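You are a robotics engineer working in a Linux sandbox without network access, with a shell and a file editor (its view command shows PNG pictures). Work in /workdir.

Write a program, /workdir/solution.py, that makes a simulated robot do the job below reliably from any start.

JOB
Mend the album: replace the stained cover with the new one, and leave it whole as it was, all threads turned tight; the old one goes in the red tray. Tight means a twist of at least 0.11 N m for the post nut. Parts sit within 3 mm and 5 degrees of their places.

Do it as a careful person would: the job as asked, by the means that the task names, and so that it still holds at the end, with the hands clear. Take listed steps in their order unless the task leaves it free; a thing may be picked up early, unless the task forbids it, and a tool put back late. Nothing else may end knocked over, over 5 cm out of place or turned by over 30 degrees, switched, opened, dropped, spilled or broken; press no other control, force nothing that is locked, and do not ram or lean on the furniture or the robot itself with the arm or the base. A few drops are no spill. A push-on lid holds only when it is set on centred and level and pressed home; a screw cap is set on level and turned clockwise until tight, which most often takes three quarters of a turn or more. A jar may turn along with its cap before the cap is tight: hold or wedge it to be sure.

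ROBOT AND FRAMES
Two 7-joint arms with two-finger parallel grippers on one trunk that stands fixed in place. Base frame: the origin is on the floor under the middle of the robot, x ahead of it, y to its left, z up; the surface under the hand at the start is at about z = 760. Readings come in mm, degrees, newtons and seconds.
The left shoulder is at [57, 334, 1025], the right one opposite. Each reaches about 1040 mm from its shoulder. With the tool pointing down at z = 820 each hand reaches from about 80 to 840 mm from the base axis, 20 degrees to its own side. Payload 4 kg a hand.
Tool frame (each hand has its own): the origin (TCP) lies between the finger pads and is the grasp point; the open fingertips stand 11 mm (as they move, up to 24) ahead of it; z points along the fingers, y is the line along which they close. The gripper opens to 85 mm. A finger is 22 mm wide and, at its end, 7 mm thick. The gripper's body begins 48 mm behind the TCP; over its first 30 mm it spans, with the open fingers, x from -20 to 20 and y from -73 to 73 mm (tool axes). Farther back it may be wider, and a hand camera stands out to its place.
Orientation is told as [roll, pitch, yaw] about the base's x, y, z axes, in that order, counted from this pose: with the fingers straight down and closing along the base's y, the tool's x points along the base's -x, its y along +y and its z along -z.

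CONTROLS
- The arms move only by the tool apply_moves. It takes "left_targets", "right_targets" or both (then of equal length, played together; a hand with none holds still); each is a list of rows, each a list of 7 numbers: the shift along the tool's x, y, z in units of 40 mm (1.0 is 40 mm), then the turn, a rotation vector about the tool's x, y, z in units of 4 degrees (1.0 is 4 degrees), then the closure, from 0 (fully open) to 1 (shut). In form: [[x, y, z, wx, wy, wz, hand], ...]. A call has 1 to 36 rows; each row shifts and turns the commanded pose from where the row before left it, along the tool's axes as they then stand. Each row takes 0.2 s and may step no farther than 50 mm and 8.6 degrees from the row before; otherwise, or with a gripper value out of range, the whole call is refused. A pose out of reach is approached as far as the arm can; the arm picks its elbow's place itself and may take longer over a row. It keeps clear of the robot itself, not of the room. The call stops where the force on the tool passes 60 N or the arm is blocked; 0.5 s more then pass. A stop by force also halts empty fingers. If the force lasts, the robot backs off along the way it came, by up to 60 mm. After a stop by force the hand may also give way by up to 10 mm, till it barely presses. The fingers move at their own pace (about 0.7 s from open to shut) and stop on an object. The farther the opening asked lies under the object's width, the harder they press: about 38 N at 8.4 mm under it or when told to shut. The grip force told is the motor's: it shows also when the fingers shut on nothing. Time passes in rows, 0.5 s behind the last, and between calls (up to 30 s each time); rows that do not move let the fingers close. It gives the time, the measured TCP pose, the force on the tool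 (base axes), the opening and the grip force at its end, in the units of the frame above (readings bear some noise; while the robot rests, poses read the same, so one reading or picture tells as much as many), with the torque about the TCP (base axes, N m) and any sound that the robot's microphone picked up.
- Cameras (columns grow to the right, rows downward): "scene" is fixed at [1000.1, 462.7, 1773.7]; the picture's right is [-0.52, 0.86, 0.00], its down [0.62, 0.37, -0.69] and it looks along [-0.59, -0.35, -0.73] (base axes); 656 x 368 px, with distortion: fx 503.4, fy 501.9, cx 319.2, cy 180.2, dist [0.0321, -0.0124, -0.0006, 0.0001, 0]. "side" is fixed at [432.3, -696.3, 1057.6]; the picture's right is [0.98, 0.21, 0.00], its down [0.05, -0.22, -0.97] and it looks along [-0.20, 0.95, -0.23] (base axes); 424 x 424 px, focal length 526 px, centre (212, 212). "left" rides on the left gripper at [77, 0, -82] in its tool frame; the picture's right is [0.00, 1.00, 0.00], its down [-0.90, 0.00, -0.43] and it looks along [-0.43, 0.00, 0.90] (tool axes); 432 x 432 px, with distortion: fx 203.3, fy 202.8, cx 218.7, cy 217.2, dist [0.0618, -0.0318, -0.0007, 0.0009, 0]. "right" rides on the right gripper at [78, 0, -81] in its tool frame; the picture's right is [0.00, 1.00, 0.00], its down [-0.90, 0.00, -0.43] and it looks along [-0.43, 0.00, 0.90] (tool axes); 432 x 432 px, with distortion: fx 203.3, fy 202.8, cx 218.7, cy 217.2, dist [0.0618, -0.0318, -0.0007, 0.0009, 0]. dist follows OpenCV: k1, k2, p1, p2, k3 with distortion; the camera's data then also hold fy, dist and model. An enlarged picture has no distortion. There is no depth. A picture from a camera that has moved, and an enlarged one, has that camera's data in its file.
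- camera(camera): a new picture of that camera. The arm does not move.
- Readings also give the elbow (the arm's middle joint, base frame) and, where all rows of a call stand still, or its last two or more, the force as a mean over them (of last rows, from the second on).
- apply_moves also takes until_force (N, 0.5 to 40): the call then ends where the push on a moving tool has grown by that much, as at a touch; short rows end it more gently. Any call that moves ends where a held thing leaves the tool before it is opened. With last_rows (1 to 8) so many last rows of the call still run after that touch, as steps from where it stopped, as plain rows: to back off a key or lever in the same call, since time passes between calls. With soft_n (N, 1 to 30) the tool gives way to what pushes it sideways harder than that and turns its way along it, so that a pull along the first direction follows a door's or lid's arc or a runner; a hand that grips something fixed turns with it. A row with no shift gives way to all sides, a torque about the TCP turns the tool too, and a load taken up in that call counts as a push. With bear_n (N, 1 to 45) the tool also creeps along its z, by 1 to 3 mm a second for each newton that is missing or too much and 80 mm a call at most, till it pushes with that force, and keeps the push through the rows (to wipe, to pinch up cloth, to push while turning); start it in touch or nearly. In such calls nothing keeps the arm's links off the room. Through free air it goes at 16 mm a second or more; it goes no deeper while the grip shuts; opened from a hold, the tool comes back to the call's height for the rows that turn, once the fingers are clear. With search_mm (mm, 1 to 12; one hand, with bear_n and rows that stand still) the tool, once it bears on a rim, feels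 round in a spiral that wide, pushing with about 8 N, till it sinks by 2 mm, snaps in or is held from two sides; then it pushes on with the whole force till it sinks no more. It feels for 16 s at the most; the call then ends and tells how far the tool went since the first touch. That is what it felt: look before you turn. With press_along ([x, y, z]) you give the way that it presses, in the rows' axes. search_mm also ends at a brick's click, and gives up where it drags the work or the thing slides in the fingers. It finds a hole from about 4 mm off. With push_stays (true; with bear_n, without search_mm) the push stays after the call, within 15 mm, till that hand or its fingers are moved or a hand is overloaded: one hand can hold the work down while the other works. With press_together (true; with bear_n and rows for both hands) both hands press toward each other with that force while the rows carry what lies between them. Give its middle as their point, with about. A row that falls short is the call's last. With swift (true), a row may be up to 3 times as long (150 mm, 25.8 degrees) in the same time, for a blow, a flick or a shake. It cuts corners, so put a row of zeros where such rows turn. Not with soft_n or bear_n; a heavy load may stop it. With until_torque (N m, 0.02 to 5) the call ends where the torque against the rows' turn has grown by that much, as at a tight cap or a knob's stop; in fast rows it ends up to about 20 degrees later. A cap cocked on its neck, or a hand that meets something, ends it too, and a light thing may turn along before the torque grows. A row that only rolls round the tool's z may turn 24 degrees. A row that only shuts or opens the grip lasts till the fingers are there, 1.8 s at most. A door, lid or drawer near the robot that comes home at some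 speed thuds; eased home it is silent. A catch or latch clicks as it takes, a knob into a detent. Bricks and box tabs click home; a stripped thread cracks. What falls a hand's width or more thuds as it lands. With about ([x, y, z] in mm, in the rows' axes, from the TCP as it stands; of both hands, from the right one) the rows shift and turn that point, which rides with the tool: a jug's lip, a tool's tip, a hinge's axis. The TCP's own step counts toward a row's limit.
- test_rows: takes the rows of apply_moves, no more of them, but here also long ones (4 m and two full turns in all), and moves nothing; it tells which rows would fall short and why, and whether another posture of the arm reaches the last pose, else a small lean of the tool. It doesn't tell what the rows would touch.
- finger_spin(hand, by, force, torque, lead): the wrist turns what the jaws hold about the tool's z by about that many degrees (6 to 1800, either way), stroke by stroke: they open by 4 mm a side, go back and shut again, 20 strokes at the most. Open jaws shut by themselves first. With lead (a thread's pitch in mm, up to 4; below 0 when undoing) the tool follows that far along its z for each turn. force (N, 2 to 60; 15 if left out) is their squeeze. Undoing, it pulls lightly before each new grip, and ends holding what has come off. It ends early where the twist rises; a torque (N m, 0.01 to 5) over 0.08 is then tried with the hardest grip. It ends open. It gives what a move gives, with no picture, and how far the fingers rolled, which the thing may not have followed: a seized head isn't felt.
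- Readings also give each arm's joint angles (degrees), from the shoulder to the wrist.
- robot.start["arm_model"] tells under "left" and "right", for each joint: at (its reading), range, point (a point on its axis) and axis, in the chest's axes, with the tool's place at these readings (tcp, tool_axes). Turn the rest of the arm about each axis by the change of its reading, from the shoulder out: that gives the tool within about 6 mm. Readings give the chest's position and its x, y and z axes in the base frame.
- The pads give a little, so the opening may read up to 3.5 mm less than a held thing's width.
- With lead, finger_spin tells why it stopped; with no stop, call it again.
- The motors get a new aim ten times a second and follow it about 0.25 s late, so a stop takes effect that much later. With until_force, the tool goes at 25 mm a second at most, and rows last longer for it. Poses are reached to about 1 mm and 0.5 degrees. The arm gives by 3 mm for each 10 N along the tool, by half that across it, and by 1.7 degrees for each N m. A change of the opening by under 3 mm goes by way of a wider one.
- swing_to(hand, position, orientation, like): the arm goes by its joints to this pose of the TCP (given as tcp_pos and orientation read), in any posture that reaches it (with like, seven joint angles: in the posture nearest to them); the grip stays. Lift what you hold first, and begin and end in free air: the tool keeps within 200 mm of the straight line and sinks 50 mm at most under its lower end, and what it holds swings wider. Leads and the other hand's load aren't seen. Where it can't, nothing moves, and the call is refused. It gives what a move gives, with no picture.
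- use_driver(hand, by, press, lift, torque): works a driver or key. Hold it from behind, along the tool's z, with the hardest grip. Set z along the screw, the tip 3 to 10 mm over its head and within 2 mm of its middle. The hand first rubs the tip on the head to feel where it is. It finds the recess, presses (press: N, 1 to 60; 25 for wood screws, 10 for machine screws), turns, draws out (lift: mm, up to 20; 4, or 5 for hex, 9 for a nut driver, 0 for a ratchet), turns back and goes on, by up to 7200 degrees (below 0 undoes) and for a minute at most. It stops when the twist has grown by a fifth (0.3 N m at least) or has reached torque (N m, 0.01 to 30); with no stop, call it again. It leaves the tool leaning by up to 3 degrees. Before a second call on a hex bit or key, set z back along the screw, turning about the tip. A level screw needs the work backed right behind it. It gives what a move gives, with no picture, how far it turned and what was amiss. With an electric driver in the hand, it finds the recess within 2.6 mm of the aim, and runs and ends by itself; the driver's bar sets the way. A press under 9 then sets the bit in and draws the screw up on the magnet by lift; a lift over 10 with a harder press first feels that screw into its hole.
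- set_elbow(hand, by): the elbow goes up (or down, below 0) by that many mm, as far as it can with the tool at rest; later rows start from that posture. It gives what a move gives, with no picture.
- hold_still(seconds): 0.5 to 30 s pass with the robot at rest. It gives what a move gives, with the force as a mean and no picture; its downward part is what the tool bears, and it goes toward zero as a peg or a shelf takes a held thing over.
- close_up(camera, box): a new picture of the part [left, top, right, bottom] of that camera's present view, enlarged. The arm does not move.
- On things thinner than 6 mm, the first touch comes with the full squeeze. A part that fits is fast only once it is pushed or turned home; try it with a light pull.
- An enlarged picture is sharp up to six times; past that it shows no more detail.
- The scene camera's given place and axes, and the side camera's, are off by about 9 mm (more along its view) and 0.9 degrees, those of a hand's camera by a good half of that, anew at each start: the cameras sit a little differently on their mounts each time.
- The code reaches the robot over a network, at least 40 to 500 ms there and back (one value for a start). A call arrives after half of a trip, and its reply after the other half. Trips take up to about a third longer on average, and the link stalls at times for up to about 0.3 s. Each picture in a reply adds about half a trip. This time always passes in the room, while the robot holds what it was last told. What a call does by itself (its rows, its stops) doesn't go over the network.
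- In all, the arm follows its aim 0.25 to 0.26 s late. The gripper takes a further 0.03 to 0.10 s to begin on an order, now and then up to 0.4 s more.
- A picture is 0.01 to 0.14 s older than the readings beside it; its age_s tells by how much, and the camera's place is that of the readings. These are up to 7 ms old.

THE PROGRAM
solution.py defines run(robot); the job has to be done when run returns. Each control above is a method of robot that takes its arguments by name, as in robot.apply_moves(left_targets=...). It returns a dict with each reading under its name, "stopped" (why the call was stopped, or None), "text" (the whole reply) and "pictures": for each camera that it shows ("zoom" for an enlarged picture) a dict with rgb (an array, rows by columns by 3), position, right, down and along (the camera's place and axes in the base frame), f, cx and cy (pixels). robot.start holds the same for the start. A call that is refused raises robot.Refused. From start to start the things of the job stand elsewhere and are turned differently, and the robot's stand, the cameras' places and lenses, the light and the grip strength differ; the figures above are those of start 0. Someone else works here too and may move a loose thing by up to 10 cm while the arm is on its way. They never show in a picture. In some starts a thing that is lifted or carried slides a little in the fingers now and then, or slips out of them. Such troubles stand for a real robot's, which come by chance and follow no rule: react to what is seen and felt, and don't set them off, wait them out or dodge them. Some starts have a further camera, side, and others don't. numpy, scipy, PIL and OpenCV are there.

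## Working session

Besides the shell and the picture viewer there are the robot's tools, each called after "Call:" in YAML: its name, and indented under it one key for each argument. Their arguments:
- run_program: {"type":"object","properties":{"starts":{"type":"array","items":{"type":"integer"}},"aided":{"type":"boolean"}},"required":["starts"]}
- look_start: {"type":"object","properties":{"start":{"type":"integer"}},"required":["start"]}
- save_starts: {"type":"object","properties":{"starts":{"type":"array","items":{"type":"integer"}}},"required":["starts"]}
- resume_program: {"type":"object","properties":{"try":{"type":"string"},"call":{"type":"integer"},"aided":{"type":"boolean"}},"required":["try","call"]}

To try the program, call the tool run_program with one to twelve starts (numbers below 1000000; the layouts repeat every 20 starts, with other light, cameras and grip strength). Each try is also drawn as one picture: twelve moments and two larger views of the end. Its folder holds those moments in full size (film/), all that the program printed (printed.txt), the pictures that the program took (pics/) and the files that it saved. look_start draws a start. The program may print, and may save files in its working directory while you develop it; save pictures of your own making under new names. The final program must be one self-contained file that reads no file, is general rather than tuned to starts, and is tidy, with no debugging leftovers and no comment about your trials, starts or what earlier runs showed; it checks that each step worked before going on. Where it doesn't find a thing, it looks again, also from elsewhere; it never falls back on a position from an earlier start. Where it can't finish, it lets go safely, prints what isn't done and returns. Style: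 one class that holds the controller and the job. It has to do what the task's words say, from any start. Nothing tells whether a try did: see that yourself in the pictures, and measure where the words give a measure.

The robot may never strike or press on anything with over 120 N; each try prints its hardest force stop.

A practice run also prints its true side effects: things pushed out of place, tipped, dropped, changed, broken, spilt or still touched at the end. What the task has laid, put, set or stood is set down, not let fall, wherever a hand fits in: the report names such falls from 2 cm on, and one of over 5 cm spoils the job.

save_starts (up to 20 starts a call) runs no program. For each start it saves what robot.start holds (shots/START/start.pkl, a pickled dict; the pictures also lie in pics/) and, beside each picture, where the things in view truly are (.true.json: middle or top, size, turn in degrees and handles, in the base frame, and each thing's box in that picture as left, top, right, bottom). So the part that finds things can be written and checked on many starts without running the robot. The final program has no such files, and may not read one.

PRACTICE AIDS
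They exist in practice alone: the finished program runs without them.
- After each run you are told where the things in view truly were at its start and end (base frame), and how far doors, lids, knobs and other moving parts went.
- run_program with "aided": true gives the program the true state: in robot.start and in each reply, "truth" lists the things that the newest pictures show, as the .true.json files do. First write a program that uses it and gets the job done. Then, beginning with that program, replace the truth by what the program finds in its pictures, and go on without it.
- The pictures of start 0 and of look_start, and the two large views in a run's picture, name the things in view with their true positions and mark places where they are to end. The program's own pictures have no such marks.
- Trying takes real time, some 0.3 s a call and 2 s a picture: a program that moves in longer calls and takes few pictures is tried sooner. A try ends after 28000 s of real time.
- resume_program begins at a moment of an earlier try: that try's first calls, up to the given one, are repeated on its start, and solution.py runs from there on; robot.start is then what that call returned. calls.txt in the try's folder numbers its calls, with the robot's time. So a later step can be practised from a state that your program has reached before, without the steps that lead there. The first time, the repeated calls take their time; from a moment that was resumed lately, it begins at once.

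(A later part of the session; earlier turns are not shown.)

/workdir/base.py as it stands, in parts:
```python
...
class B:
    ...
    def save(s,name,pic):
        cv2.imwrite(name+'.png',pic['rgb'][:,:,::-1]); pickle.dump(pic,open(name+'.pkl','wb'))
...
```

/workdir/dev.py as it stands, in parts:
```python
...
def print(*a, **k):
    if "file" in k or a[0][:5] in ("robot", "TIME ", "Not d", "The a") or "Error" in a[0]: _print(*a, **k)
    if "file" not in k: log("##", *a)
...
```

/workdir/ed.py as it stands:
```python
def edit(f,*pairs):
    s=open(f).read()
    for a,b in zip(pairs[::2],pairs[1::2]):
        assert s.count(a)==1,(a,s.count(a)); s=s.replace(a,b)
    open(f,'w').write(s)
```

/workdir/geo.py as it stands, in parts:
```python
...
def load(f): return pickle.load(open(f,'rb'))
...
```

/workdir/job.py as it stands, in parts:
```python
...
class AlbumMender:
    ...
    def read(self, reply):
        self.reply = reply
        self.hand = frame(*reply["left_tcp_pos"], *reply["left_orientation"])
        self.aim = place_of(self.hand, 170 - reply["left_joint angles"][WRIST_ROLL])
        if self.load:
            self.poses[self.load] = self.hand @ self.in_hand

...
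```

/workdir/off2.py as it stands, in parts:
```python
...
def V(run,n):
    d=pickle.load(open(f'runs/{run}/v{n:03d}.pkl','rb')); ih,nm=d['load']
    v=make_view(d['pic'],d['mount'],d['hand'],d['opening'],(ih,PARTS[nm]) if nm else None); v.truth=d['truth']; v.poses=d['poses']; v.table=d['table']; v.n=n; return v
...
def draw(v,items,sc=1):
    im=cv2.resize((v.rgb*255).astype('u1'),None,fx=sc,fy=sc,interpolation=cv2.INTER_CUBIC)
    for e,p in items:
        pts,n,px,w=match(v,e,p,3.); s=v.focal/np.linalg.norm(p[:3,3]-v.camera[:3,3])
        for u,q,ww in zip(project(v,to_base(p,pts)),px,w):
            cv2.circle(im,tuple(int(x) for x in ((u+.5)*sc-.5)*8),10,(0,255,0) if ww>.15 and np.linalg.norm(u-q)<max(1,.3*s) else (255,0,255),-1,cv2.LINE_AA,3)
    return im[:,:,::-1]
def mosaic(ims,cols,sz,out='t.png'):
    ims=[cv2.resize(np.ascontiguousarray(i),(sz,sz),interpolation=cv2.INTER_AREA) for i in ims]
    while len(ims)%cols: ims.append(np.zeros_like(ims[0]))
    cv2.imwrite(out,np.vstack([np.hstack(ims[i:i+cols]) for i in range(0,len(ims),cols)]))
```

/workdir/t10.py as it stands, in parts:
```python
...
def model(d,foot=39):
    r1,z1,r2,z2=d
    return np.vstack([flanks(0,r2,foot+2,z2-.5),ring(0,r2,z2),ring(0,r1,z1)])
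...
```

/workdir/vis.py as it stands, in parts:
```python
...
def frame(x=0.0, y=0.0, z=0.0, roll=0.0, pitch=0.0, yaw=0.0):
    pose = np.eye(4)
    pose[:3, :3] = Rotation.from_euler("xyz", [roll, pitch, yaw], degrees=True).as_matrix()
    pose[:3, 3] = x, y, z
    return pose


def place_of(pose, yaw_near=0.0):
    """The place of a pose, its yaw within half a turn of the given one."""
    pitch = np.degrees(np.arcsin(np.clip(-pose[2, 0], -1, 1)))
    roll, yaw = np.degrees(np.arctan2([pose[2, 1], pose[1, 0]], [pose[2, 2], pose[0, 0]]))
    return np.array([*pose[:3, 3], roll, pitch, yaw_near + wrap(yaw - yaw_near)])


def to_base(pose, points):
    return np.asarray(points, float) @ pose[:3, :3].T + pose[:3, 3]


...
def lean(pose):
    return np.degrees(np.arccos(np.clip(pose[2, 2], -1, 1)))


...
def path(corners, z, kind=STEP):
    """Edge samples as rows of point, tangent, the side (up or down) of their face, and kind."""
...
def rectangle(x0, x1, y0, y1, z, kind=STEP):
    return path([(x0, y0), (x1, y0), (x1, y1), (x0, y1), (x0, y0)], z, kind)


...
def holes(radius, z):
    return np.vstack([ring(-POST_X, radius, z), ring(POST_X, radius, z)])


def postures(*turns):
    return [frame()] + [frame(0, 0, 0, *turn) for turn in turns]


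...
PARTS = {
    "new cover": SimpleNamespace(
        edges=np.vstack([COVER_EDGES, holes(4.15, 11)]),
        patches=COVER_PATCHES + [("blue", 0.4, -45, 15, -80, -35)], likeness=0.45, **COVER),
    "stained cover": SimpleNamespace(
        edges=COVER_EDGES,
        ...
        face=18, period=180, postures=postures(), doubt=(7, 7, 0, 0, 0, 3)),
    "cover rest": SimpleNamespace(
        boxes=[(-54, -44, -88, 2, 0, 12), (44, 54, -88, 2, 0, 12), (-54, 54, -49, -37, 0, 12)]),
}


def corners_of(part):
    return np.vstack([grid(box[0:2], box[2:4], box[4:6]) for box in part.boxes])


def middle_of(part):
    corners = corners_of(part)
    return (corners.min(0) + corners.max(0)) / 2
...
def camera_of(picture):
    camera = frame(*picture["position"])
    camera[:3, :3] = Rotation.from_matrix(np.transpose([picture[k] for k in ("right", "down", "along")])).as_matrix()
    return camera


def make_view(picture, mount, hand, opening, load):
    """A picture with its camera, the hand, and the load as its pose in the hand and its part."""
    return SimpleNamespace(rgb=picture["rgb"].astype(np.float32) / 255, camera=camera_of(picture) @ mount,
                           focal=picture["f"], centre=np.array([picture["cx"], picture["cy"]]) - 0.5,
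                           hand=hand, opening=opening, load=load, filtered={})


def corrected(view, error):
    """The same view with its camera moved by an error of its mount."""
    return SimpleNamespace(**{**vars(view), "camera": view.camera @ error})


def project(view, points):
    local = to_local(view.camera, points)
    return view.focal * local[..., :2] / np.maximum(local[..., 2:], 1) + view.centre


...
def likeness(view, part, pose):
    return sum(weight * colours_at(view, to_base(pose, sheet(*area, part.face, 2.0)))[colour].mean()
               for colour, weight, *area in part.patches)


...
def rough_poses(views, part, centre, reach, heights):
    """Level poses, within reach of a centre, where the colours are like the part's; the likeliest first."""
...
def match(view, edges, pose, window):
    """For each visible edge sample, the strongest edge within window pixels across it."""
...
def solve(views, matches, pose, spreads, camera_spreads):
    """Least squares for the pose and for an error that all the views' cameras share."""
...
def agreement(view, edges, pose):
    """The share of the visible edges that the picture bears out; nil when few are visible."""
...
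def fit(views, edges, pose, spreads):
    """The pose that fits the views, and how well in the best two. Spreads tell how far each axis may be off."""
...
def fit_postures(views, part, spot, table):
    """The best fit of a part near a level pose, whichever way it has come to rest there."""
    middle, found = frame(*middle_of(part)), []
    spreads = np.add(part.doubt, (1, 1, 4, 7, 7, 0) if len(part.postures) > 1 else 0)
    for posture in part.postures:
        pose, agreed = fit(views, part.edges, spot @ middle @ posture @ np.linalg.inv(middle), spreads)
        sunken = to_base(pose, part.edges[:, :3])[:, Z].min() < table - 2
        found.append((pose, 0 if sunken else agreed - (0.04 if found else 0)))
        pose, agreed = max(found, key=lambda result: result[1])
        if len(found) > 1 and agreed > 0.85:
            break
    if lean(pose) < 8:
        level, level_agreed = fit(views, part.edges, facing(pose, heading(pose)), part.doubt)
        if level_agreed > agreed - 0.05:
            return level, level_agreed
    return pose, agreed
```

View /workdir/runs/024_start203/film.png

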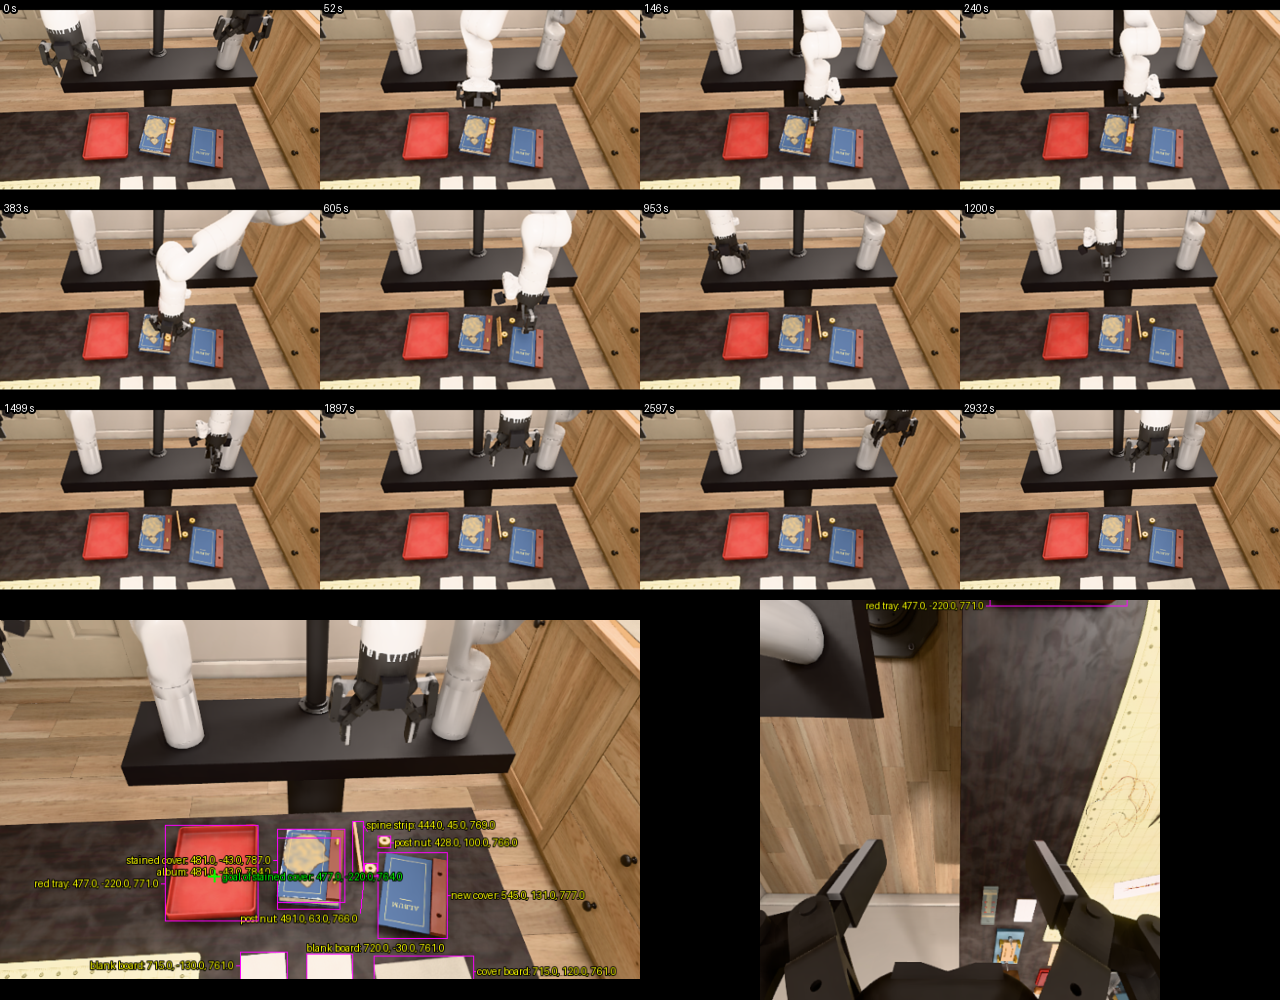

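```bash
cd /workdir && ls runs/024_start203/pics | grep zoom.png | sed -n '40,110p' | tr '\n' ' '; cat runs/024_start203/pics/$(ls runs/024_start203/pics | grep zoom.json | sed -n 50p) | head -c 600; echo; grep close_up runs/024_start203/calls.txt | sed -n '40,110p' | awk '{printf "%s:%s ", $1,$2}'
```

```text
117_zoom.png 125_zoom.png 134_zoom.png 148_zoom.png 151_zoom.png 153_zoom.png 156_zoom.png 160_zoom.png 164_zoom.png 171_zoom.png 177_zoom.png 185_zoom.png 192_zoom.png 202_zoom.png 208_zoom.png 218_zoom.png 234_zoom.png 236_zoom.png 239_zoom.png 241_zoom.png 243_zoom.png 245_zoom.png 248_zoom.png 251_zoom.png 253_zoom.png 255_zoom.png 259_zoom.png 271_zoom.png 274_zoom.png 277_zoom.png 279_zoom.png 283_zoom.png 293_zoom.png 296_zoom.png 299_zoom.png 301_zoom.png 303_zoom.png 305_zoom.png 316_zoom.png 318_zoom.png 320_zoom.png 323_zoom.png 333_zoom.png 335_zoom.png 338_zoom.png 340_zoom.png 345_zoom.png 355_zoom.png 357_zoom.png 360_zoom.png 362_zoom.png 364_zoom.png 366_zoom.png 370_zoom.png 373_zoom.png 375_zoom.png 377_zoom.png 379_zoom.png 383_zoom.png 385_zoom.png 387_zoom.png 389_zoom.png 392_zoom.png 396_zoom.png 398_zoom.png 400_zoom.png 402_zoom.png 405_zoom.png 407_zoom.png 412_zoom.png 414_zoom.png {"position": [461.1, 25.2, 911.7], "right": [0.3414, 0.9399, -0.0005], "down": [0.8492, -0.3082, 0.4289], "along": [0.4029, -0.1469, -0.9034], "f": 1220.6, "cx": 238.1, "cy": -16.1, "age_s": 0.035}
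172:398.9 181:419.7 195:453.2 197:456.9 200:461.3 202:463.9 204:467.8 206:470.3 209:476.4 211:478.9 213:482.8 215:485.4 219:500.4 230:522.3 233:527.8 235:531.7 237:534.4 241:540.6 251:556.7 253:560.4 256:564.6 258:567.4 260:571.3 262:573.8 272:628.2 274:630.7 276:634.6 278:637.3 288:665.1 290:667.7 292:671.6 294:674.4 299:694.6 308:710.2 310:713.9 313:718.2 315:720.7 317:724.6 319:727.2 322:761.0 325:765.5 327:768.3 329:772.2 331:775.0 334:801.8 336:804.6 338:808.5 340:811.2 343:837.6 346:843.4 348:846.0 350:849.9 352:852.6 355:868.4 357:871.0 362:883.1 364:885.4 367:907.4 370:912.1 372:914.9 374:918.8 376:921.3 379:953.4 381:956.0 383:960.1 385:962.6 388:978.5 391:983.5 393:986.1 395:990.0 397:992.6 
```

```bash
cd /workdir && python - <<'E'
import cv2,numpy as np
from off2 import mosaic
ims=[]
for n in [253,255,259,274,283,296,301,305,316,323,333,338,345,355,360,364]:
    im=cv2.imread(f'runs/024_start203/pics/{n}_zoom.png'); cv2.putText(im,str(n),(5,30),0,1,(0,255,0),2); ims.append(im)
mosaic(ims,4,330)
E
```

```text
(no output)
```

View /workdir/t.png

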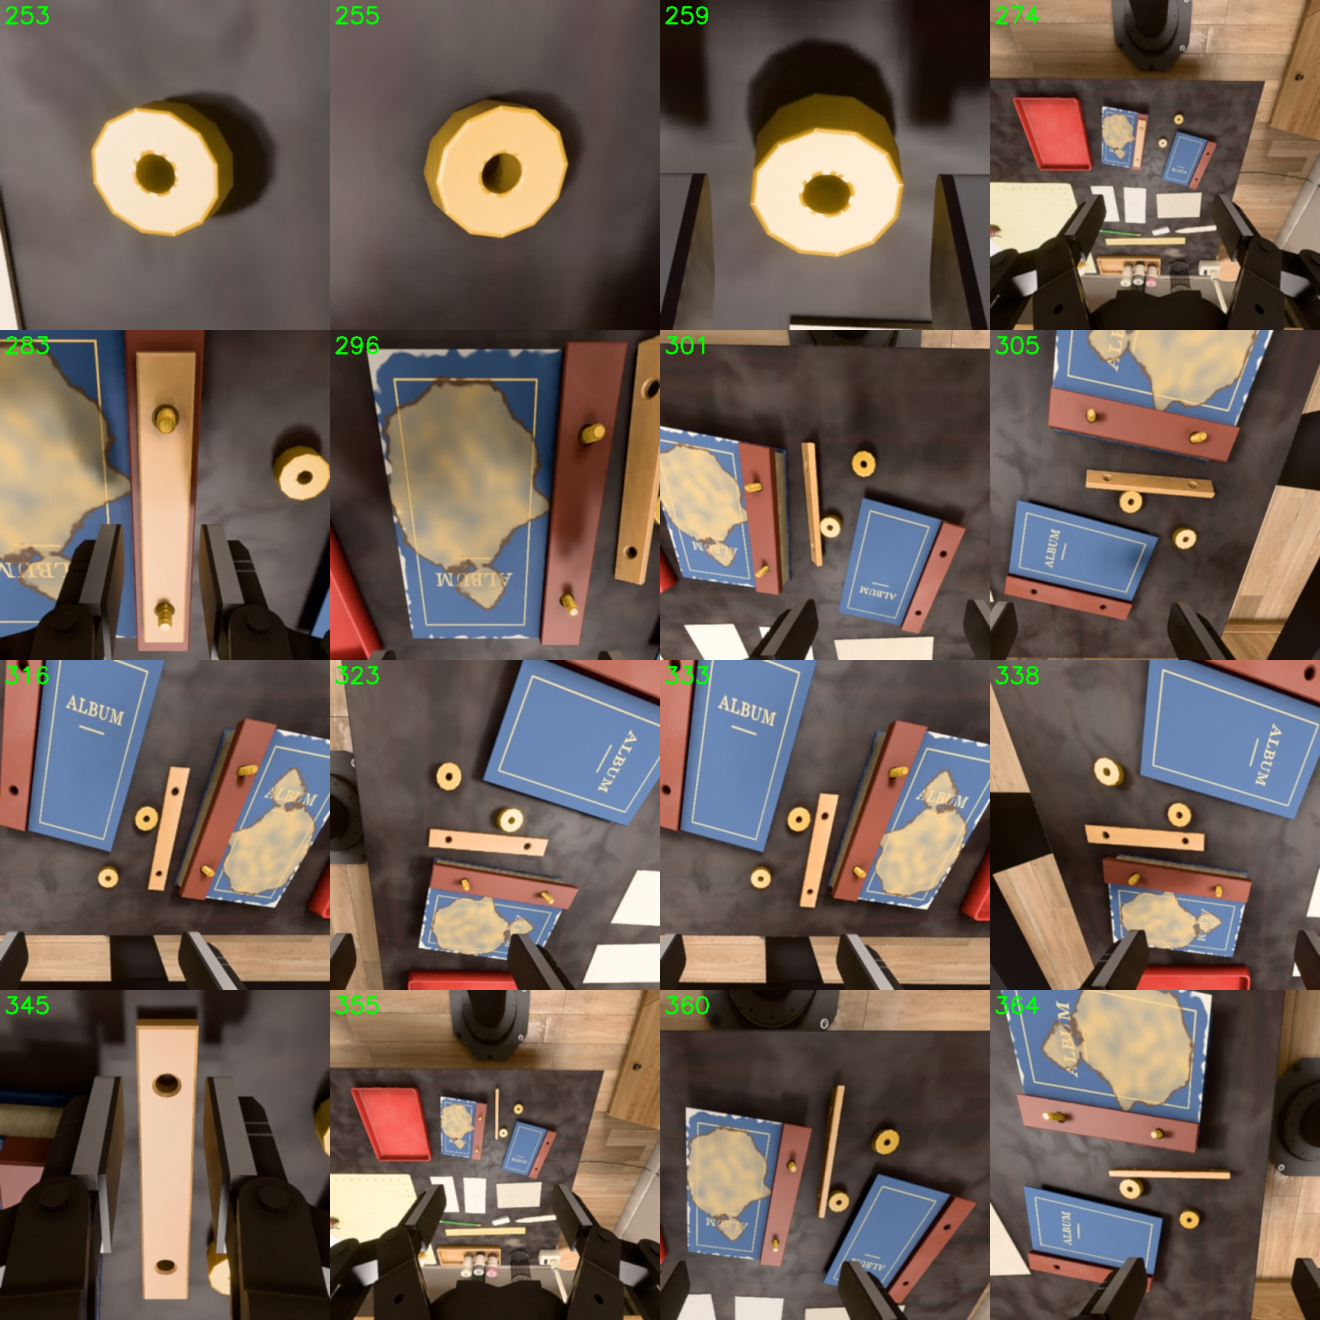

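```bash
cd /workdir && cat > raw.py <<'E'
# views from a clean run's pics folder
from off2 import *
import json
_d=pickle.load(open('runs/022_start108/v001.pkl','rb')); EYE=np.linalg.inv(_d['hand'])@camera_of(_d['pic'])
def nums(run): return sorted(int(os.path.basename(f).split('_')[0]) for f in glob.glob(f'runs/{run}/pics/*_zoom.png'))
def R(run,n,mount=np.eye(4),opening=85):
    p=json.load(open(f'runs/{run}/pics/{n:03d}_zoom.json')); p['rgb']=cv2.imread(f'runs/{run}/pics/{n:03d}_zoom.png')[:,:,::-1]
    v=make_view(p,mount,camera_of(p)@np.linalg.inv(EYE),opening,None); v.n=n; return v
def calib(run,x,y,yaw):
    part=PARTS['stained cover']; pose=frame(x,y,782,yaw=yaw+90)@frame(y=43)
    views=[R(run,n) for n in nums(run)[2:6]]
    seen=[fit([v],part.edges,pose,(8,8,10,1,1,3))[0] for v in views]; mount=np.eye(4)
    for _ in range(3):
        ms=[match(v,part.edges,s,2.5) for v,s in zip(views,seen)]
        pose,e=solve(views,ms,pose,(20,20,0,0,0,10),(8,8,8,1,1,1)); mount,seen,views=mount@e,[pose]*4,[corrected(v,e) for v in views]
    print('cal',place_of(mount),[round(agreement(v,part.edges,pose),2) for v in views]); return mount
E
python - <<'E'
from raw import *
run='024_start203'; m=calib(run,488,-36,-104); np.save('m203.npy',m)
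print(nums(run)[55:110])
for ns in ([299,301,303,305],[316,318,320,323],[360,362,364,366]):
    vs=[R(run,n,m) for n in ns]
    sp=rough_poses(vs,PARTS['strip'],np.array([470,45,0.]),110,760+np.arange(0,48,6))
    for s in sp[:3]:
        p,q=fit_postures(vs,PARTS['strip'],s,760); print(ns,place_of(s),'->',place_of(p),round(q,2))
E
```

```text
cal [-0.15  0.02  2.64 -0.12  0.12 -0.2 ] [0.96, 0.86, 0.97, 0.88]
[279, 283, 293, 296, 299, 301, 303, 305, 316, 318, 320, 323, 333, 335, 338, 340, 345, 355, 357, 360, 362, 364, 366, 370, 373, 375, 377, 379, 383, 385, 387, 389, 392, 396, 398, 400, 402, 405, 407, 412, 414, 418, 421, 423, 425, 427, 431, 433, 435, 437, 440, 443, 445, 447, 449]
[299, 301, 303, 305] [472.8  44.8 766.    0.    0.   -5. ] -> [473.64  46.65 765.32  31.03  -0.31  -4.37] 0.78
[299, 301, 303, 305] [472.8 -54.2 778.    0.   -0.    0. ] -> [466.2  -48.26 780.15   0.    -0.    -3.26] 0.34
[299, 301, 303, 305] [523.8  41.8 760.    0.   -0.    0. ] -> [494.65  42.52 759.08 -10.59   0.2   -4.33] 0.59
[316, 318, 320, 323] [472.8  38.8 760.    0.    0.   -5. ] -> [472.56  39.29 760.25   0.    -0.    -4.44] 1.0
[316, 318, 320, 323] [421.8  41.8 760.    0.   -0.    0. ] -> [449.55  40.98 760.28   0.    -0.    -4.49] 0.61
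[316, 318, 320, 323] [523.8  38.8 766.    0.   -0.    0. ] -> [495.47  37.39 760.27   0.    -0.    -4.44] 0.61
[360, 362, 364, 366] [445.8  47.8 772.    0.   -0.    0. ] -> [444.39  43.77 767.78 -54.49  -0.02  -0.93] 0.6
[360, 362, 364, 366] [472.8 -54.2 778.    0.   -0.    0. ] -> [471.15 -26.64 776.85  27.13 -12.34  -8.33] 0.35
[360, 362, 364, 366] [496.8  44.8 760.    0.   -0.    0. ] -> [487.33  44.02 767.96 -54.79   0.64  -0.86] 0.46
```

```bash
cd /workdir && cat > st.py <<'E'
from raw import *
import re,copy
from multiprocessing import Pool
S=PARTS['strip']
def under(e): e=e.copy(); e[:,6]=-1; return e
FULL=np.vstack([S.edges,under(rectangle(-62,62,-9,9,0.8)),under(holes(3.44,1))])
P=copy.copy(S); P.edges=FULL; P.postures=postures((0,14),(0,-14),(30,0),(-30,0),(60,0),(-60,0),(90,0))
def job(a):
    run,ns=a
    if run.startswith('024'): vs=[R(run,n,np.load('m203.npy')) for n in ns]; c=np.array([470,45,0.]); t=None
    else:
        vs=[V(run,n) for n in ns]; t=[t for v in vs for t in v.truth if t['name']=='spine strip' and 'centre' in t]
        if not t: return ''
        t=t[0]; c=np.array(t['centre'],float)
    sp=rough_poses(vs,S,c,110,760+np.arange(0,48,6)); out=f"{run} {ns[0]} tilt {t and t.get('tilt')} z {t and t['centre'][2]}"
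    for s in sp[:2]:
        for part in (S,P):
            t0=time.time(); p,q=fit_postures(vs,part,s,760); pl=place_of(p)
            out+=f" | {q:.2f} r{pl[3]:.0f} p{pl[4]:.0f} e{np.linalg.norm(to_base(p,[0,0,3])-c):.1f}"
        out+=' ||'
    return out
if __name__=='__main__':
    jobs=[('024_start203',ns) for ns in ([299,301,303,305],[316,318,320,323],[360,362,364,366],[373,375,377,379],[383,385,387,389],[396,398,400,402])]
    for f in sorted(glob.glob('runs/02[12]_start*/log.txt')):
        seen=[]
        for m in re.finditer(r"fit v\[(\d+), (\d+), (\d+), (\d+)\] strip",open(f).read()):
            ns=[int(x) for x in m.groups()]
            if ns not in seen: seen.append(ns)
        jobs+=[(f.split('/')[1],ns) for ns in (seen if '022' in f else seen[:1])]
    with Pool(os.cpu_count()) as p:
        for o in p.map(job,jobs): print(o)
E
nproc; time OMP_NUM_THREADS=1 python st.py
```

```text
2
Still running in the background as job /tmp/bash_jobs.1000/2c867f106443 (pid 7460).
```

```bash
cat /tmp/bash_jobs.1000/2c867f106443/stdout /tmp/bash_jobs.1000/2c867f106443/stderr | sed 's/_start/_/'
```

```text
2
024_203 299 tilt None z None | 0.78 r31 p-0 e767.9 | 0.93 r-89 p-0 e768.4 || | 0.34 r0 p-0 e788.7 | 0.27 r-22 p-14 e783.1 ||
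024_203 316 tilt None z None | 1.00 r0 p-0 e763.3 | 1.00 r0 p-0 e763.4 || | 0.61 r0 p-0 e763.6 | 0.64 r0 p-0 e763.8 ||
024_203 360 tilt None z None | 0.60 r-54 p-0 e769.9 | 0.59 r0 p-0 e776.0 || | 0.35 r27 p-12 e782.9 | 0.30 r-25 p-2 e791.4 ||
024_203 373 tilt None z None | 0.61 r-58 p0 e769.4 | 0.48 r94 p-0 e771.1 || | 0.33 r0 p-0 e789.8 | 0.39 r22 p-5 e781.8 ||
024_203 383 tilt None z None | 0.66 r-4 p-3 e770.1 | 0.55 r90 p2 e774.7 || | 0.00 r-22 p-1 e753.9 | 0.62 r-56 p-1 e831.0 ||
024_203 396 tilt None z None | 0.22 r-11 p-0 e765.7 | 0.20 r27 p14 e781.6 || | 0.41 r-3 p11 e788.1 | 0.34 r6 p12 e788.3 ||
021_108 49 tilt 0 z 796.0 | 0.78 r0 p-0 e0.2 | 0.77 r0 p-0 e0.2 || | 0.62 r0 p-0 e23.3 | 0.61 r98 p-1 e31.1 ||
021_109 49 tilt 0 z 796.0 | 0.82 r0 p-0 e0.7 | 0.76 r-87 p-0 e13.3 || | 0.59 r-0 p0 e22.8 | 0.46 r93 p7 e38.0 ||
021_110 63 tilt 0 z 763.0 | 1.00 r0 p-0 e0.9 | 1.00 r0 p-0 e0.9 || | 0.61 r-16 p4 e106.2 | 0.00 r-14 p2 e112.4 ||
021_111 49 tilt 0 z 796.0 | 0.82 r0 p-0 e2.3 | 0.75 r0 p-0 e2.1 || | 0.80 r-78 p0 e40.6 | 0.63 r89 p-2 e30.6 ||
021_112 49 tilt 0 z 796.0 | 0.79 r0 p-0 e0.7 | 0.93 r-79 p-0 e11.4 || | 0.57 r0 p-0 e22.8 | 0.51 r10 p-1 e36.7 ||
021_113 74 tilt 0 z 763.0 | 1.00 r0 p-0 e0.4 | 1.00 r0 p-0 e0.5 || | 0.65 r0 p0 e122.3 | 0.45 r-24 p-1 e109.6 ||
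021_114 49 tilt 0 z 796.0 | 0.81 r0 p-0 e0.4 | 0.76 r91 p-0 e12.9 || | 0.62 r32 p0 e33.5 | 0.55 r0 p0 e22.9 ||
021_115 67 tilt 7 z 770.0 | 1.00 r-3 p6 e1.1 | 1.00 r-3 p6 e1.1 || | 0.49 r-52 p-1 e122.3 | 0.45 r78 p3 e126.6 ||
021_117 49 tilt 0 z 796.0 | 0.84 r0 p-0 e0.6 | 0.83 r0 p-0 e0.8 || | 0.58 r0 p-0 e23.2 | 0.47 r0 p-0 e51.3 ||
021_118 49 tilt 0 z 796.0 | 0.81 r0 p-0 e0.7 | 0.79 r0 p-0 e1.0 || | 0.62 r42 p-0 e34.2 | 0.58 r96 p-0 e38.3 ||
021_119 49 tilt 0 z 796.0 | 0.80 r0 p-0 e0.5 | 0.94 r93 p-0 e14.0 || | 0.60 r-53 p1 e37.7 | 0.77 r-81 p-0 e41.1 ||
022_108 49 tilt 0 z 796.0 | 0.77 r0 p-0 e0.3 | 0.91 r-76 p0 e14.9 || | 0.60 r-57 p-0 e37.9 | 0.78 r100 p-0 e30.7 ||
022_108 56 tilt 0 z 796.0 | 0.79 r0 p-0 e0.8 | 0.73 r0 p-0 e0.7 || | 0.57 r-55 p-0 e38.9 | 0.63 r102 p-0 e31.4 ||
022_110 68 tilt 0 z 763.0 | 1.00 r0 p-0 e1.1 | 1.00 r0 p-0 e1.1 || | 0.48 r39 p5 e116.6 | 0.40 r44 p3 e117.0 ||
022_111 49 tilt 0 z 796.0 | 0.84 r0 p-0 e3.0 | 0.87 r-86 p-0 e17.9 || | 0.80 r-74 p8 e33.6 | 0.76 r104 p0 e36.9 ||
022_112 49 tilt 0 z 796.0 | 0.77 r0 p-0 e0.6 | 0.81 r-85 p-0 e11.3 || | 0.56 r0 p-0 e23.6 | 0.69 r96 p-1 e31.7 ||
022_112 70 tilt 0 z 770.0 | 1.00 r0 p-0 e0.6 | 0.99 r0 p-0 e0.6 || | 0.59 r0 p-0 e23.6 | 0.47 r-0 p0 e45.5 ||
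022_112 75 tilt 0 z 770.0 | 1.00 r0 p-0 e0.9 | 0.91 r0 p-0 e0.9 || | 0.28 r0 p-0 e62.0 | 0.30 r104 p1 e71.6 ||
022_112 80 tilt 29 z 774.0 | 0.88 r10 p-0 e1.5 | 0.86 r10 p-4 e3.6 || | 0.53 r10 p0 e33.9 | 0.50 r10 p-0 e32.9 ||
022_112 85 tilt 0 z 770.0 | 1.00 r0 p-0 e0.2 | 0.97 r0 p-0 e0.1 || | 0.60 r0 p-0 e22.6 | 0.57 r0 p-0 e22.6 ||
022_114 63 tilt 0 z 763.0 | 1.00 r0 p-0 e0.5 | 1.00 r0 p-0 e0.5 || | 0.62 r0 p-0 e22.6 | 0.63 r0 p-0 e22.2 ||
022_114 68 tilt 0 z 763.0 | 1.00 r0 p-0 e0.6 | 1.00 r0 p-0 e0.6 || | 0.67 r0 p-0 e17.0 | 0.68 r0 p0 e22.5 ||
022_115 63 tilt 180 z 763.0 | 1.00 r0 p-0 e0.6 | 1.00 r0 p-0 e0.6 || | 0.61 r0 p-0 e22.4 | 0.60 r0 p-0 e22.4 ||
022_115 68 tilt 180 z 763.0 | 1.00 r0 p-0 e0.4 | 0.98 r0 p-0 e0.5 || | 0.62 r0 p-0 e22.6 | 0.64 r0 p-0 e22.6 ||
022_117 49 tilt 0 z 796.0 | 0.81 r0 p-0 e0.8 | 0.90 r-83 p3 e12.9 || | 0.72 r-72 p-1 e46.7 | 0.61 r0 p-0 e16.3 ||
022_118 49 tilt 0 z 796.0 | 0.82 r0 p-0 e0.6 | 0.82 r0 p-0 e0.6 || | 0.59 r0 p-0 e23.1 | 0.61 r97 p0 e32.1 ||
022_119 49 tilt 0 z 796.0 | 0.78 r0 p-0 e0.9 | 0.95 r-80 p2 e14.5 || | 0.60 r9 p-1 e37.2 | 0.80 r93 p7 e32.7 ||

real	13m43.809s
user	24m50.245s
sys	0m1.861s
```

```bash
cd /workdir && python - <<'E'
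from st import *
m=np.load('m203.npy'); run='024_start203'
vs=[R(run,n,m) for n in (360,362,364,366)]
p0=frame(444,45,769,roll=90,yaw=-1)@frame(z=-3)
p,q=fit(vs,FULL,p0,(2,1,1,2,1,1)); print(place_of(p),q,[round(agreement(v,FULL,p),2) for v in vs])
ims=[]
for v in vs:
    c=project(v,to_base(p,[0,0,3])); 
    for items in ([],[(FULL,p)]):
        im=draw(v,items,3); x,y=(c*3).astype(int); im=cv2.copyMakeBorder(np.ascontiguousarray(im),300,300,300,300,0)[y:y+600,x:x+600]; ims.append(im)
mosaic(ims[0::2]+ims[1::2],4,400)
E
```

```text
[445.22  49.1  772.29  98.32  -0.1   -0.86] 0.5080645161290323 [0.53, 0.44, 0.56, 0.53]
```

View /workdir/t.png

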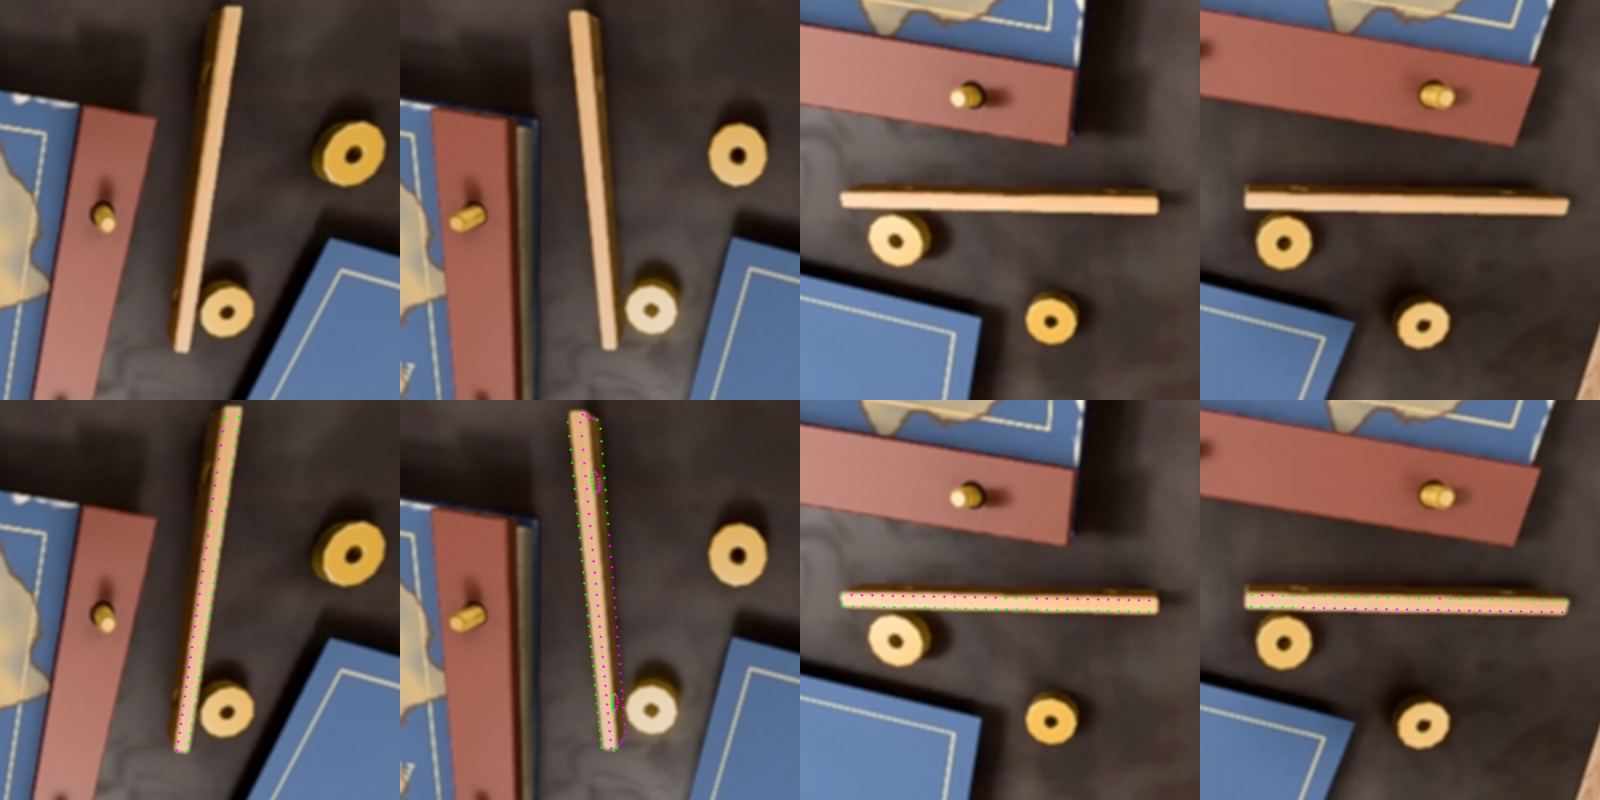

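```bash
cd /workdir && grep -n "strip q" runs/022_start115/log.txt | sed -E 's/ +/ /g; s/ moved \[[^]]*\]//' | cut -c1-130; python - <<'E'
from off2 import *
ims=[]
for n in range(44,78):
    v=V('022_start115',n); t=[t for t in v.truth if t['name']=='spine strip' and 'centre' in t]
    if t: print(n,t[0]['centre'],t[0]['yaw'],t[0].get('tilt'),end=' | ')
E
```

```text
103: fit v[45] strip q=0.79 [378.4 72.5 793.1 0. -0. -10.4] err [-0.6 -0.5 0.1] yaw -0.4 tilt 0
108: fit v[46] strip q=0.64 [378.5 72.7 793.2 0. -0. -10.4] err [-0.5 -0.3 0.2] yaw -0.4 tilt 0
114: fit v[47] strip q=1.00 [484.3 175.5 760.3 0. -0. -0. ] err [ 0.3 -0.5 0.3] yaw -0.0 tilt 0
151: fit v[61] strip q=1.00 [484.1 175.5 760.3 0. -0. -0. ] err [ 0.1 -0.5 0.3] yaw -0.0 tilt 0
156: fit v[62] strip q=1.00 [483.9 175.3 760.3 0. -0. -0. ] err [-0.1 -0.7 0.3] yaw -0.0 tilt 0
163: fit v[63, 64, 65, 66] strip q=1.00 [472.5 140.3 760.2 0. -0. -15.5] err [0.5 0.3 0.2] yaw 179.5 tilt 180
169: fit v[67] strip q=0.97 [472.1 140. 760.2 0. -0. -15.5] err [0.1 0. 0.2] yaw 179.5 tilt 180
176: fit v[68, 69, 70, 71] strip q=1.00 [474.2 138.9 760.3 0. -0. -15.7] err [ 0.2 -0.1 0.3] yaw -179.7 tilt 180
182: fit v[72] strip q=0.95 [473.6 139. 760.4 0. -0. -15.7] err [-0.4 0. 0.4] yaw -179.7 tilt 180
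188: fit v[75] strip q=0.93 [378.6 73.3 817.5 -0. 0.1 -10.3] err [-0.4 0.3 0.5] yaw 179.7 tilt 180
193: fit v[76] strip q=0.86 [378.2 72. 792.9 -0. -0.1 -10.2] err [ 0.2 0. -0.1] yaw 179.8 tilt 180
44 [379.0, 73.0, 796.0] -100.0 0 | 45 [379.0, 73.0, 796.0] -100.0 0 | 46 [379.0, 73.0, 796.0] -100.0 0 | 47 [484.0, 176.0, 763.0] -90.0 0 | 48 [484.0, 176.0, 763.0] -90.0 0 | 49 [484.0, 176.0, 763.0] -90.0 0 | 50 [484.0, 176.0, 763.0] -90.0 0 | 51 [484.0, 176.0, 763.0] -90.0 0 | 52 [484.0, 176.0, 763.0] -90.0 0 | 53 [484.0, 176.0, 763.0] -90.0 0 | 54 [484.0, 176.0, 763.0] -90.0 0 | 55 [484.0, 176.0, 763.0] -90.0 0 | 56 [484.0, 176.0, 763.0] -90.0 0 | 57 [484.0, 176.0, 763.0] -90.0 0 | 58 [484.0, 176.0, 763.0] -90.0 0 | 59 [484.0, 176.0, 763.0] -90.0 0 | 60 [484.0, 176.0, 763.0] -90.0 0 | 61 [484.0, 176.0, 763.0] -90.0 0 | 62 [484.0, 176.0, 763.0] -90.0 0 | 63 [472.0, 140.0, 763.0] 75.0 180 | 64 [472.0, 140.0, 763.0] 75.0 180 | 65 [472.0, 140.0, 763.0] 75.0 180 | 66 [472.0, 140.0, 763.0] 75.0 180 | 67 [472.0, 140.0, 763.0] 75.0 180 | 68 [474.0, 139.0, 763.0] 74.0 180 | 69 [474.0, 139.0, 763.0] 74.0 180 | 70 [474.0, 139.0, 763.0] 74.0 180 | 71 [474.0, 139.0, 763.0] 74.0 180 | 72 [474.0, 139.0, 763.0] 74.0 180 | 73 [390.0, 27.0, 821.0] 80.0 180 | 74 [390.0, 27.0, 821.0] 80.0 180 | 75 [379.0, 73.0, 820.0] 80.0 180 | 76 [378.0, 72.0, 796.0] 80.0 180 | 77 [378.0, 72.0, 796.0] 80.0 180 | 
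```

```bash
cd /workdir && python - <<'E'
from off2 import *
ims=[(V('022_start115',n).rgb*255).astype('u1')[:,:,::-1] for n in (61,62,67,72)]
mosaic(ims,4,432)
E
```

```text
(no output)
```

View /workdir/t.png

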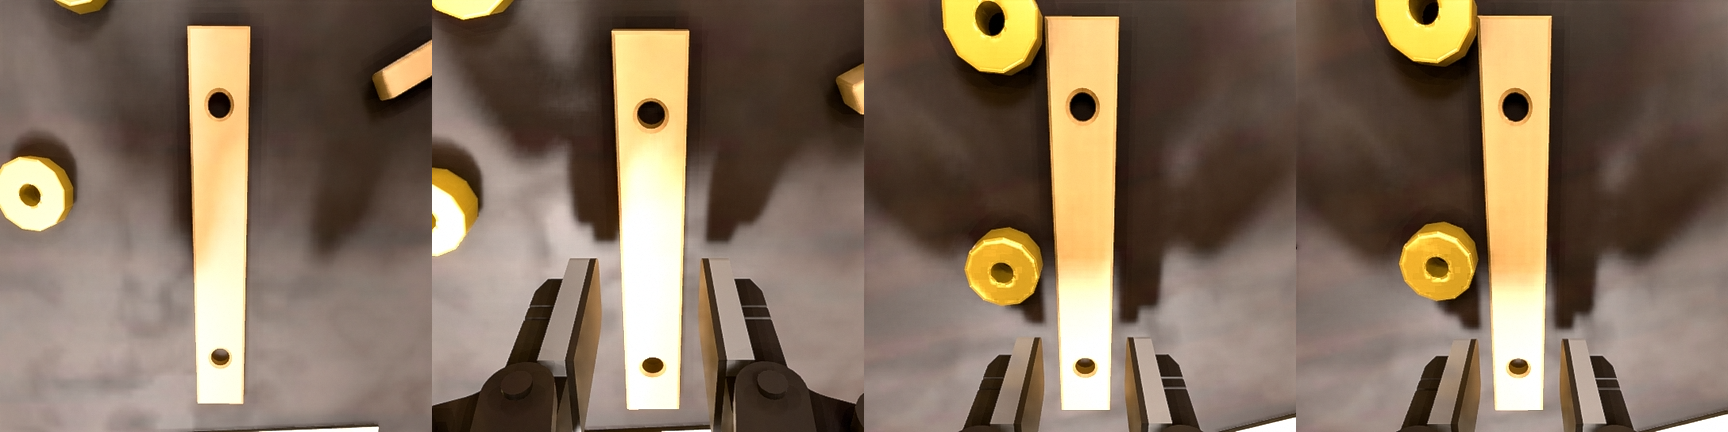

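```bash
cd /workdir && python - <<'E'
from ed import edit
edit('vis.py',
'''    "cover rest": SimpleNamespace(
        boxes=[(-54, -44, -88, 2, 0, 12), (44, 54, -88, 2, 0, 12), (-54, 54, -49, -37, 0, 12)]),
}
''','''    "cover rest": SimpleNamespace(
        boxes=[(-54, -44, -88, 2, 0, 12), (44, 54, -88, 2, 0, 12), (-54, 54, -49, -37, 0, 12)]),
}
# Standing on its long edge, the strip shows another face; ON_EDGE is its own frame in this model.
STRIP_ON_EDGE = SimpleNamespace(
    edges=rectangle(-62, 62, -3, 3, 17.5),
    patches=[("wood", 1, -61, 61, -2, 2), ("wood", -1, -61, 61, 5, 12), ("wood", -1, -61, 61, -12, -5)], likeness=0.3,
    boxes=[(-62, 62, -3, 3, 0, 18)], face=18, period=180, postures=postures((0, 10), (0, -10)),
    doubt=(3, 1, 2, 0, 0, 2))
ON_EDGE = frame(0, 3, 9, roll=90)
''',
'''        pose, agreed = fit(views, part.edges, spot @ middle @ posture @ np.linalg.inv(middle), spreads)
        sunken = to_base(pose, part.edges[:, :3])[:, Z].min() < table - 2
        found.append((pose, 0 if sunken else agreed - (0.04 if found else 0)))
''','''        start = spot @ middle @ posture @ np.linalg.inv(middle)
        pose, agreed = fit(views, part.edges, start, spreads)
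        astray = lean(np.linalg.inv(start) @ pose) > 30 or to_base(pose, part.edges[:, :3])[:, Z].min() < table - 2
        found.append((pose, 0 if astray else agreed - (0.04 if found else 0)))
''')
E
cat > st2.py <<'E'
from raw import *
import re
from multiprocessing import Pool
def job(a):
    run,ns=a
    if run.startswith('024'): vs=[R(run,n,np.load('m203.npy')) for n in ns]; c=np.array([444,45,769.]); t=None
    else:
        vs=[V(run,n) for n in ns]; t=[t for v in vs for t in v.truth if t['name']=='spine strip' and 'centre' in t]
        if not t: return ''
        t=t[0]; c=np.array(t['centre'],float)
    M=STRIP_ON_EDGE
    sp=rough_poses(vs,M,c,110,760+np.arange(0,48,6)); out=f"{run} {ns[0]} tilt {t and t.get('tilt')} z {t and t['centre'][2]}"
    for s in sp[:3]:
        p,q=fit_postures(vs,M,s,760); pl=place_of(p)
        out+=f" | {q:.2f} L{np.mean([likeness(v,M,p) for v in vs]):.2f} r{pl[3]:.0f} p{pl[4]:.0f} e{(to_base(p,[0,0,9])-c).round()}"
    return out
if __name__=='__main__':
    jobs=[('024_start203',ns) for ns in ([299,301,303,305],[316,318,320,323],[360,362,364,366],[373,375,377,379],[383,385,387,389],[396,398,400,402],[421,423,425,427],[431,433,435,437])]
    for f in sorted(glob.glob('runs/022_start*/log.txt')):
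        seen=[]
        for m in re.finditer(r"fit v\[(\d+), (\d+), (\d+), (\d+)\] strip",open(f).read()):
            ns=[int(x) for x in m.groups()]
            if ns not in seen: seen.append(ns)
        jobs+=[(f.split('/')[1],ns) for ns in seen]
    with Pool(2) as p:
        for o in p.map(job,jobs): print(o)
E
time OMP_NUM_THREADS=1 python st2.py | sed 's/_start/_/'
```

```text
024_203 299 tilt None z None | 0.00 L0.31 r-30 p-0 e[29. -0. -0.] | 0.00 L0.28 r-30 p2 e[-24.   2.  -1.]
024_203 316 tilt None z None
024_203 360 tilt None z None | 1.00 L0.90 r0 p-0 e[0. 1. 0.] | 0.74 L0.50 r0 p-0 e[-29.   2.   0.] | 0.83 L0.76 r0 p-0 e[20. -0. -0.]
024_203 373 tilt None z None | 1.00 L0.90 r0 p-0 e[0. 1. 0.] | 0.81 L0.58 r0 p-0 e[-22.  -0.  -1.] | 0.76 L0.69 r-0 p-0 e[27.  0. -0.]
024_203 383 tilt None z None | 0.00 L-0.26 r45 p0 e[-39. -58.  -7.] | 0.46 L0.12 r11 p1 e[-29.  -0.   6.] | 0.59 L0.00 r0 p-0 e[-89.  -7.  28.]
024_203 396 tilt None z None | 1.00 L0.16 r10 p0 e[ 1.  1. -0.] | 0.75 L0.13 r0 p-0 e[-55.   0.  -1.] | 0.00 L-0.00 r40 p1 e[-41. -85. -11.]
024_203 421 tilt None z None | 1.00 L0.90 r0 p-0 e[0. 0. 0.] | 0.74 L0.58 r-0 p-0 e[-30.   2.   1.] | 0.83 L0.77 r0 p-0 e[19. -0. -0.]
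024_203 431 tilt None z None
022_108 49 tilt 0 z 796.0
022_108 56 tilt 0 z 796.0
022_110 68 tilt 0 z 763.0 | 0.72 L0.45 r-28 p-0 e[ 70. -50.   4.]
022_111 49 tilt 0 z 796.0
022_112 49 tilt 0 z 796.0
022_112 70 tilt 0 z 770.0
022_112 75 tilt 0 z 770.0
022_112 80 tilt 29 z 774.0
022_112 85 tilt 0 z 770.0
022_114 63 tilt 0 z 763.0 | 0.38 L0.35 r-0 p-0 e[-100.   73.    0.] | 0.46 L0.23 r18 p0 e[ -4. 114.   5.]
022_114 68 tilt 0 z 763.0 | 0.39 L0.42 r0 p-0 e[-101.   72.   -0.] | 0.55 L0.24 r23 p2 e[ -3. 110.   2.]
022_115 63 tilt 180 z 763.0 | 0.50 L0.50 r0 p-0 e[-49. 108.   0.] | 0.45 L0.08 r-12 p5 e[-105.   24.   52.]
022_115 68 tilt 180 z 763.0 | 0.51 L0.35 r19 p2 e[-43. 100.   3.]
022_117 49 tilt 0 z 796.0
022_118 49 tilt 0 z 796.0
022_119 49 tilt 0 z 796.0
real	1m44.234s
user	3m5.604s
sys	0m0.976s
```

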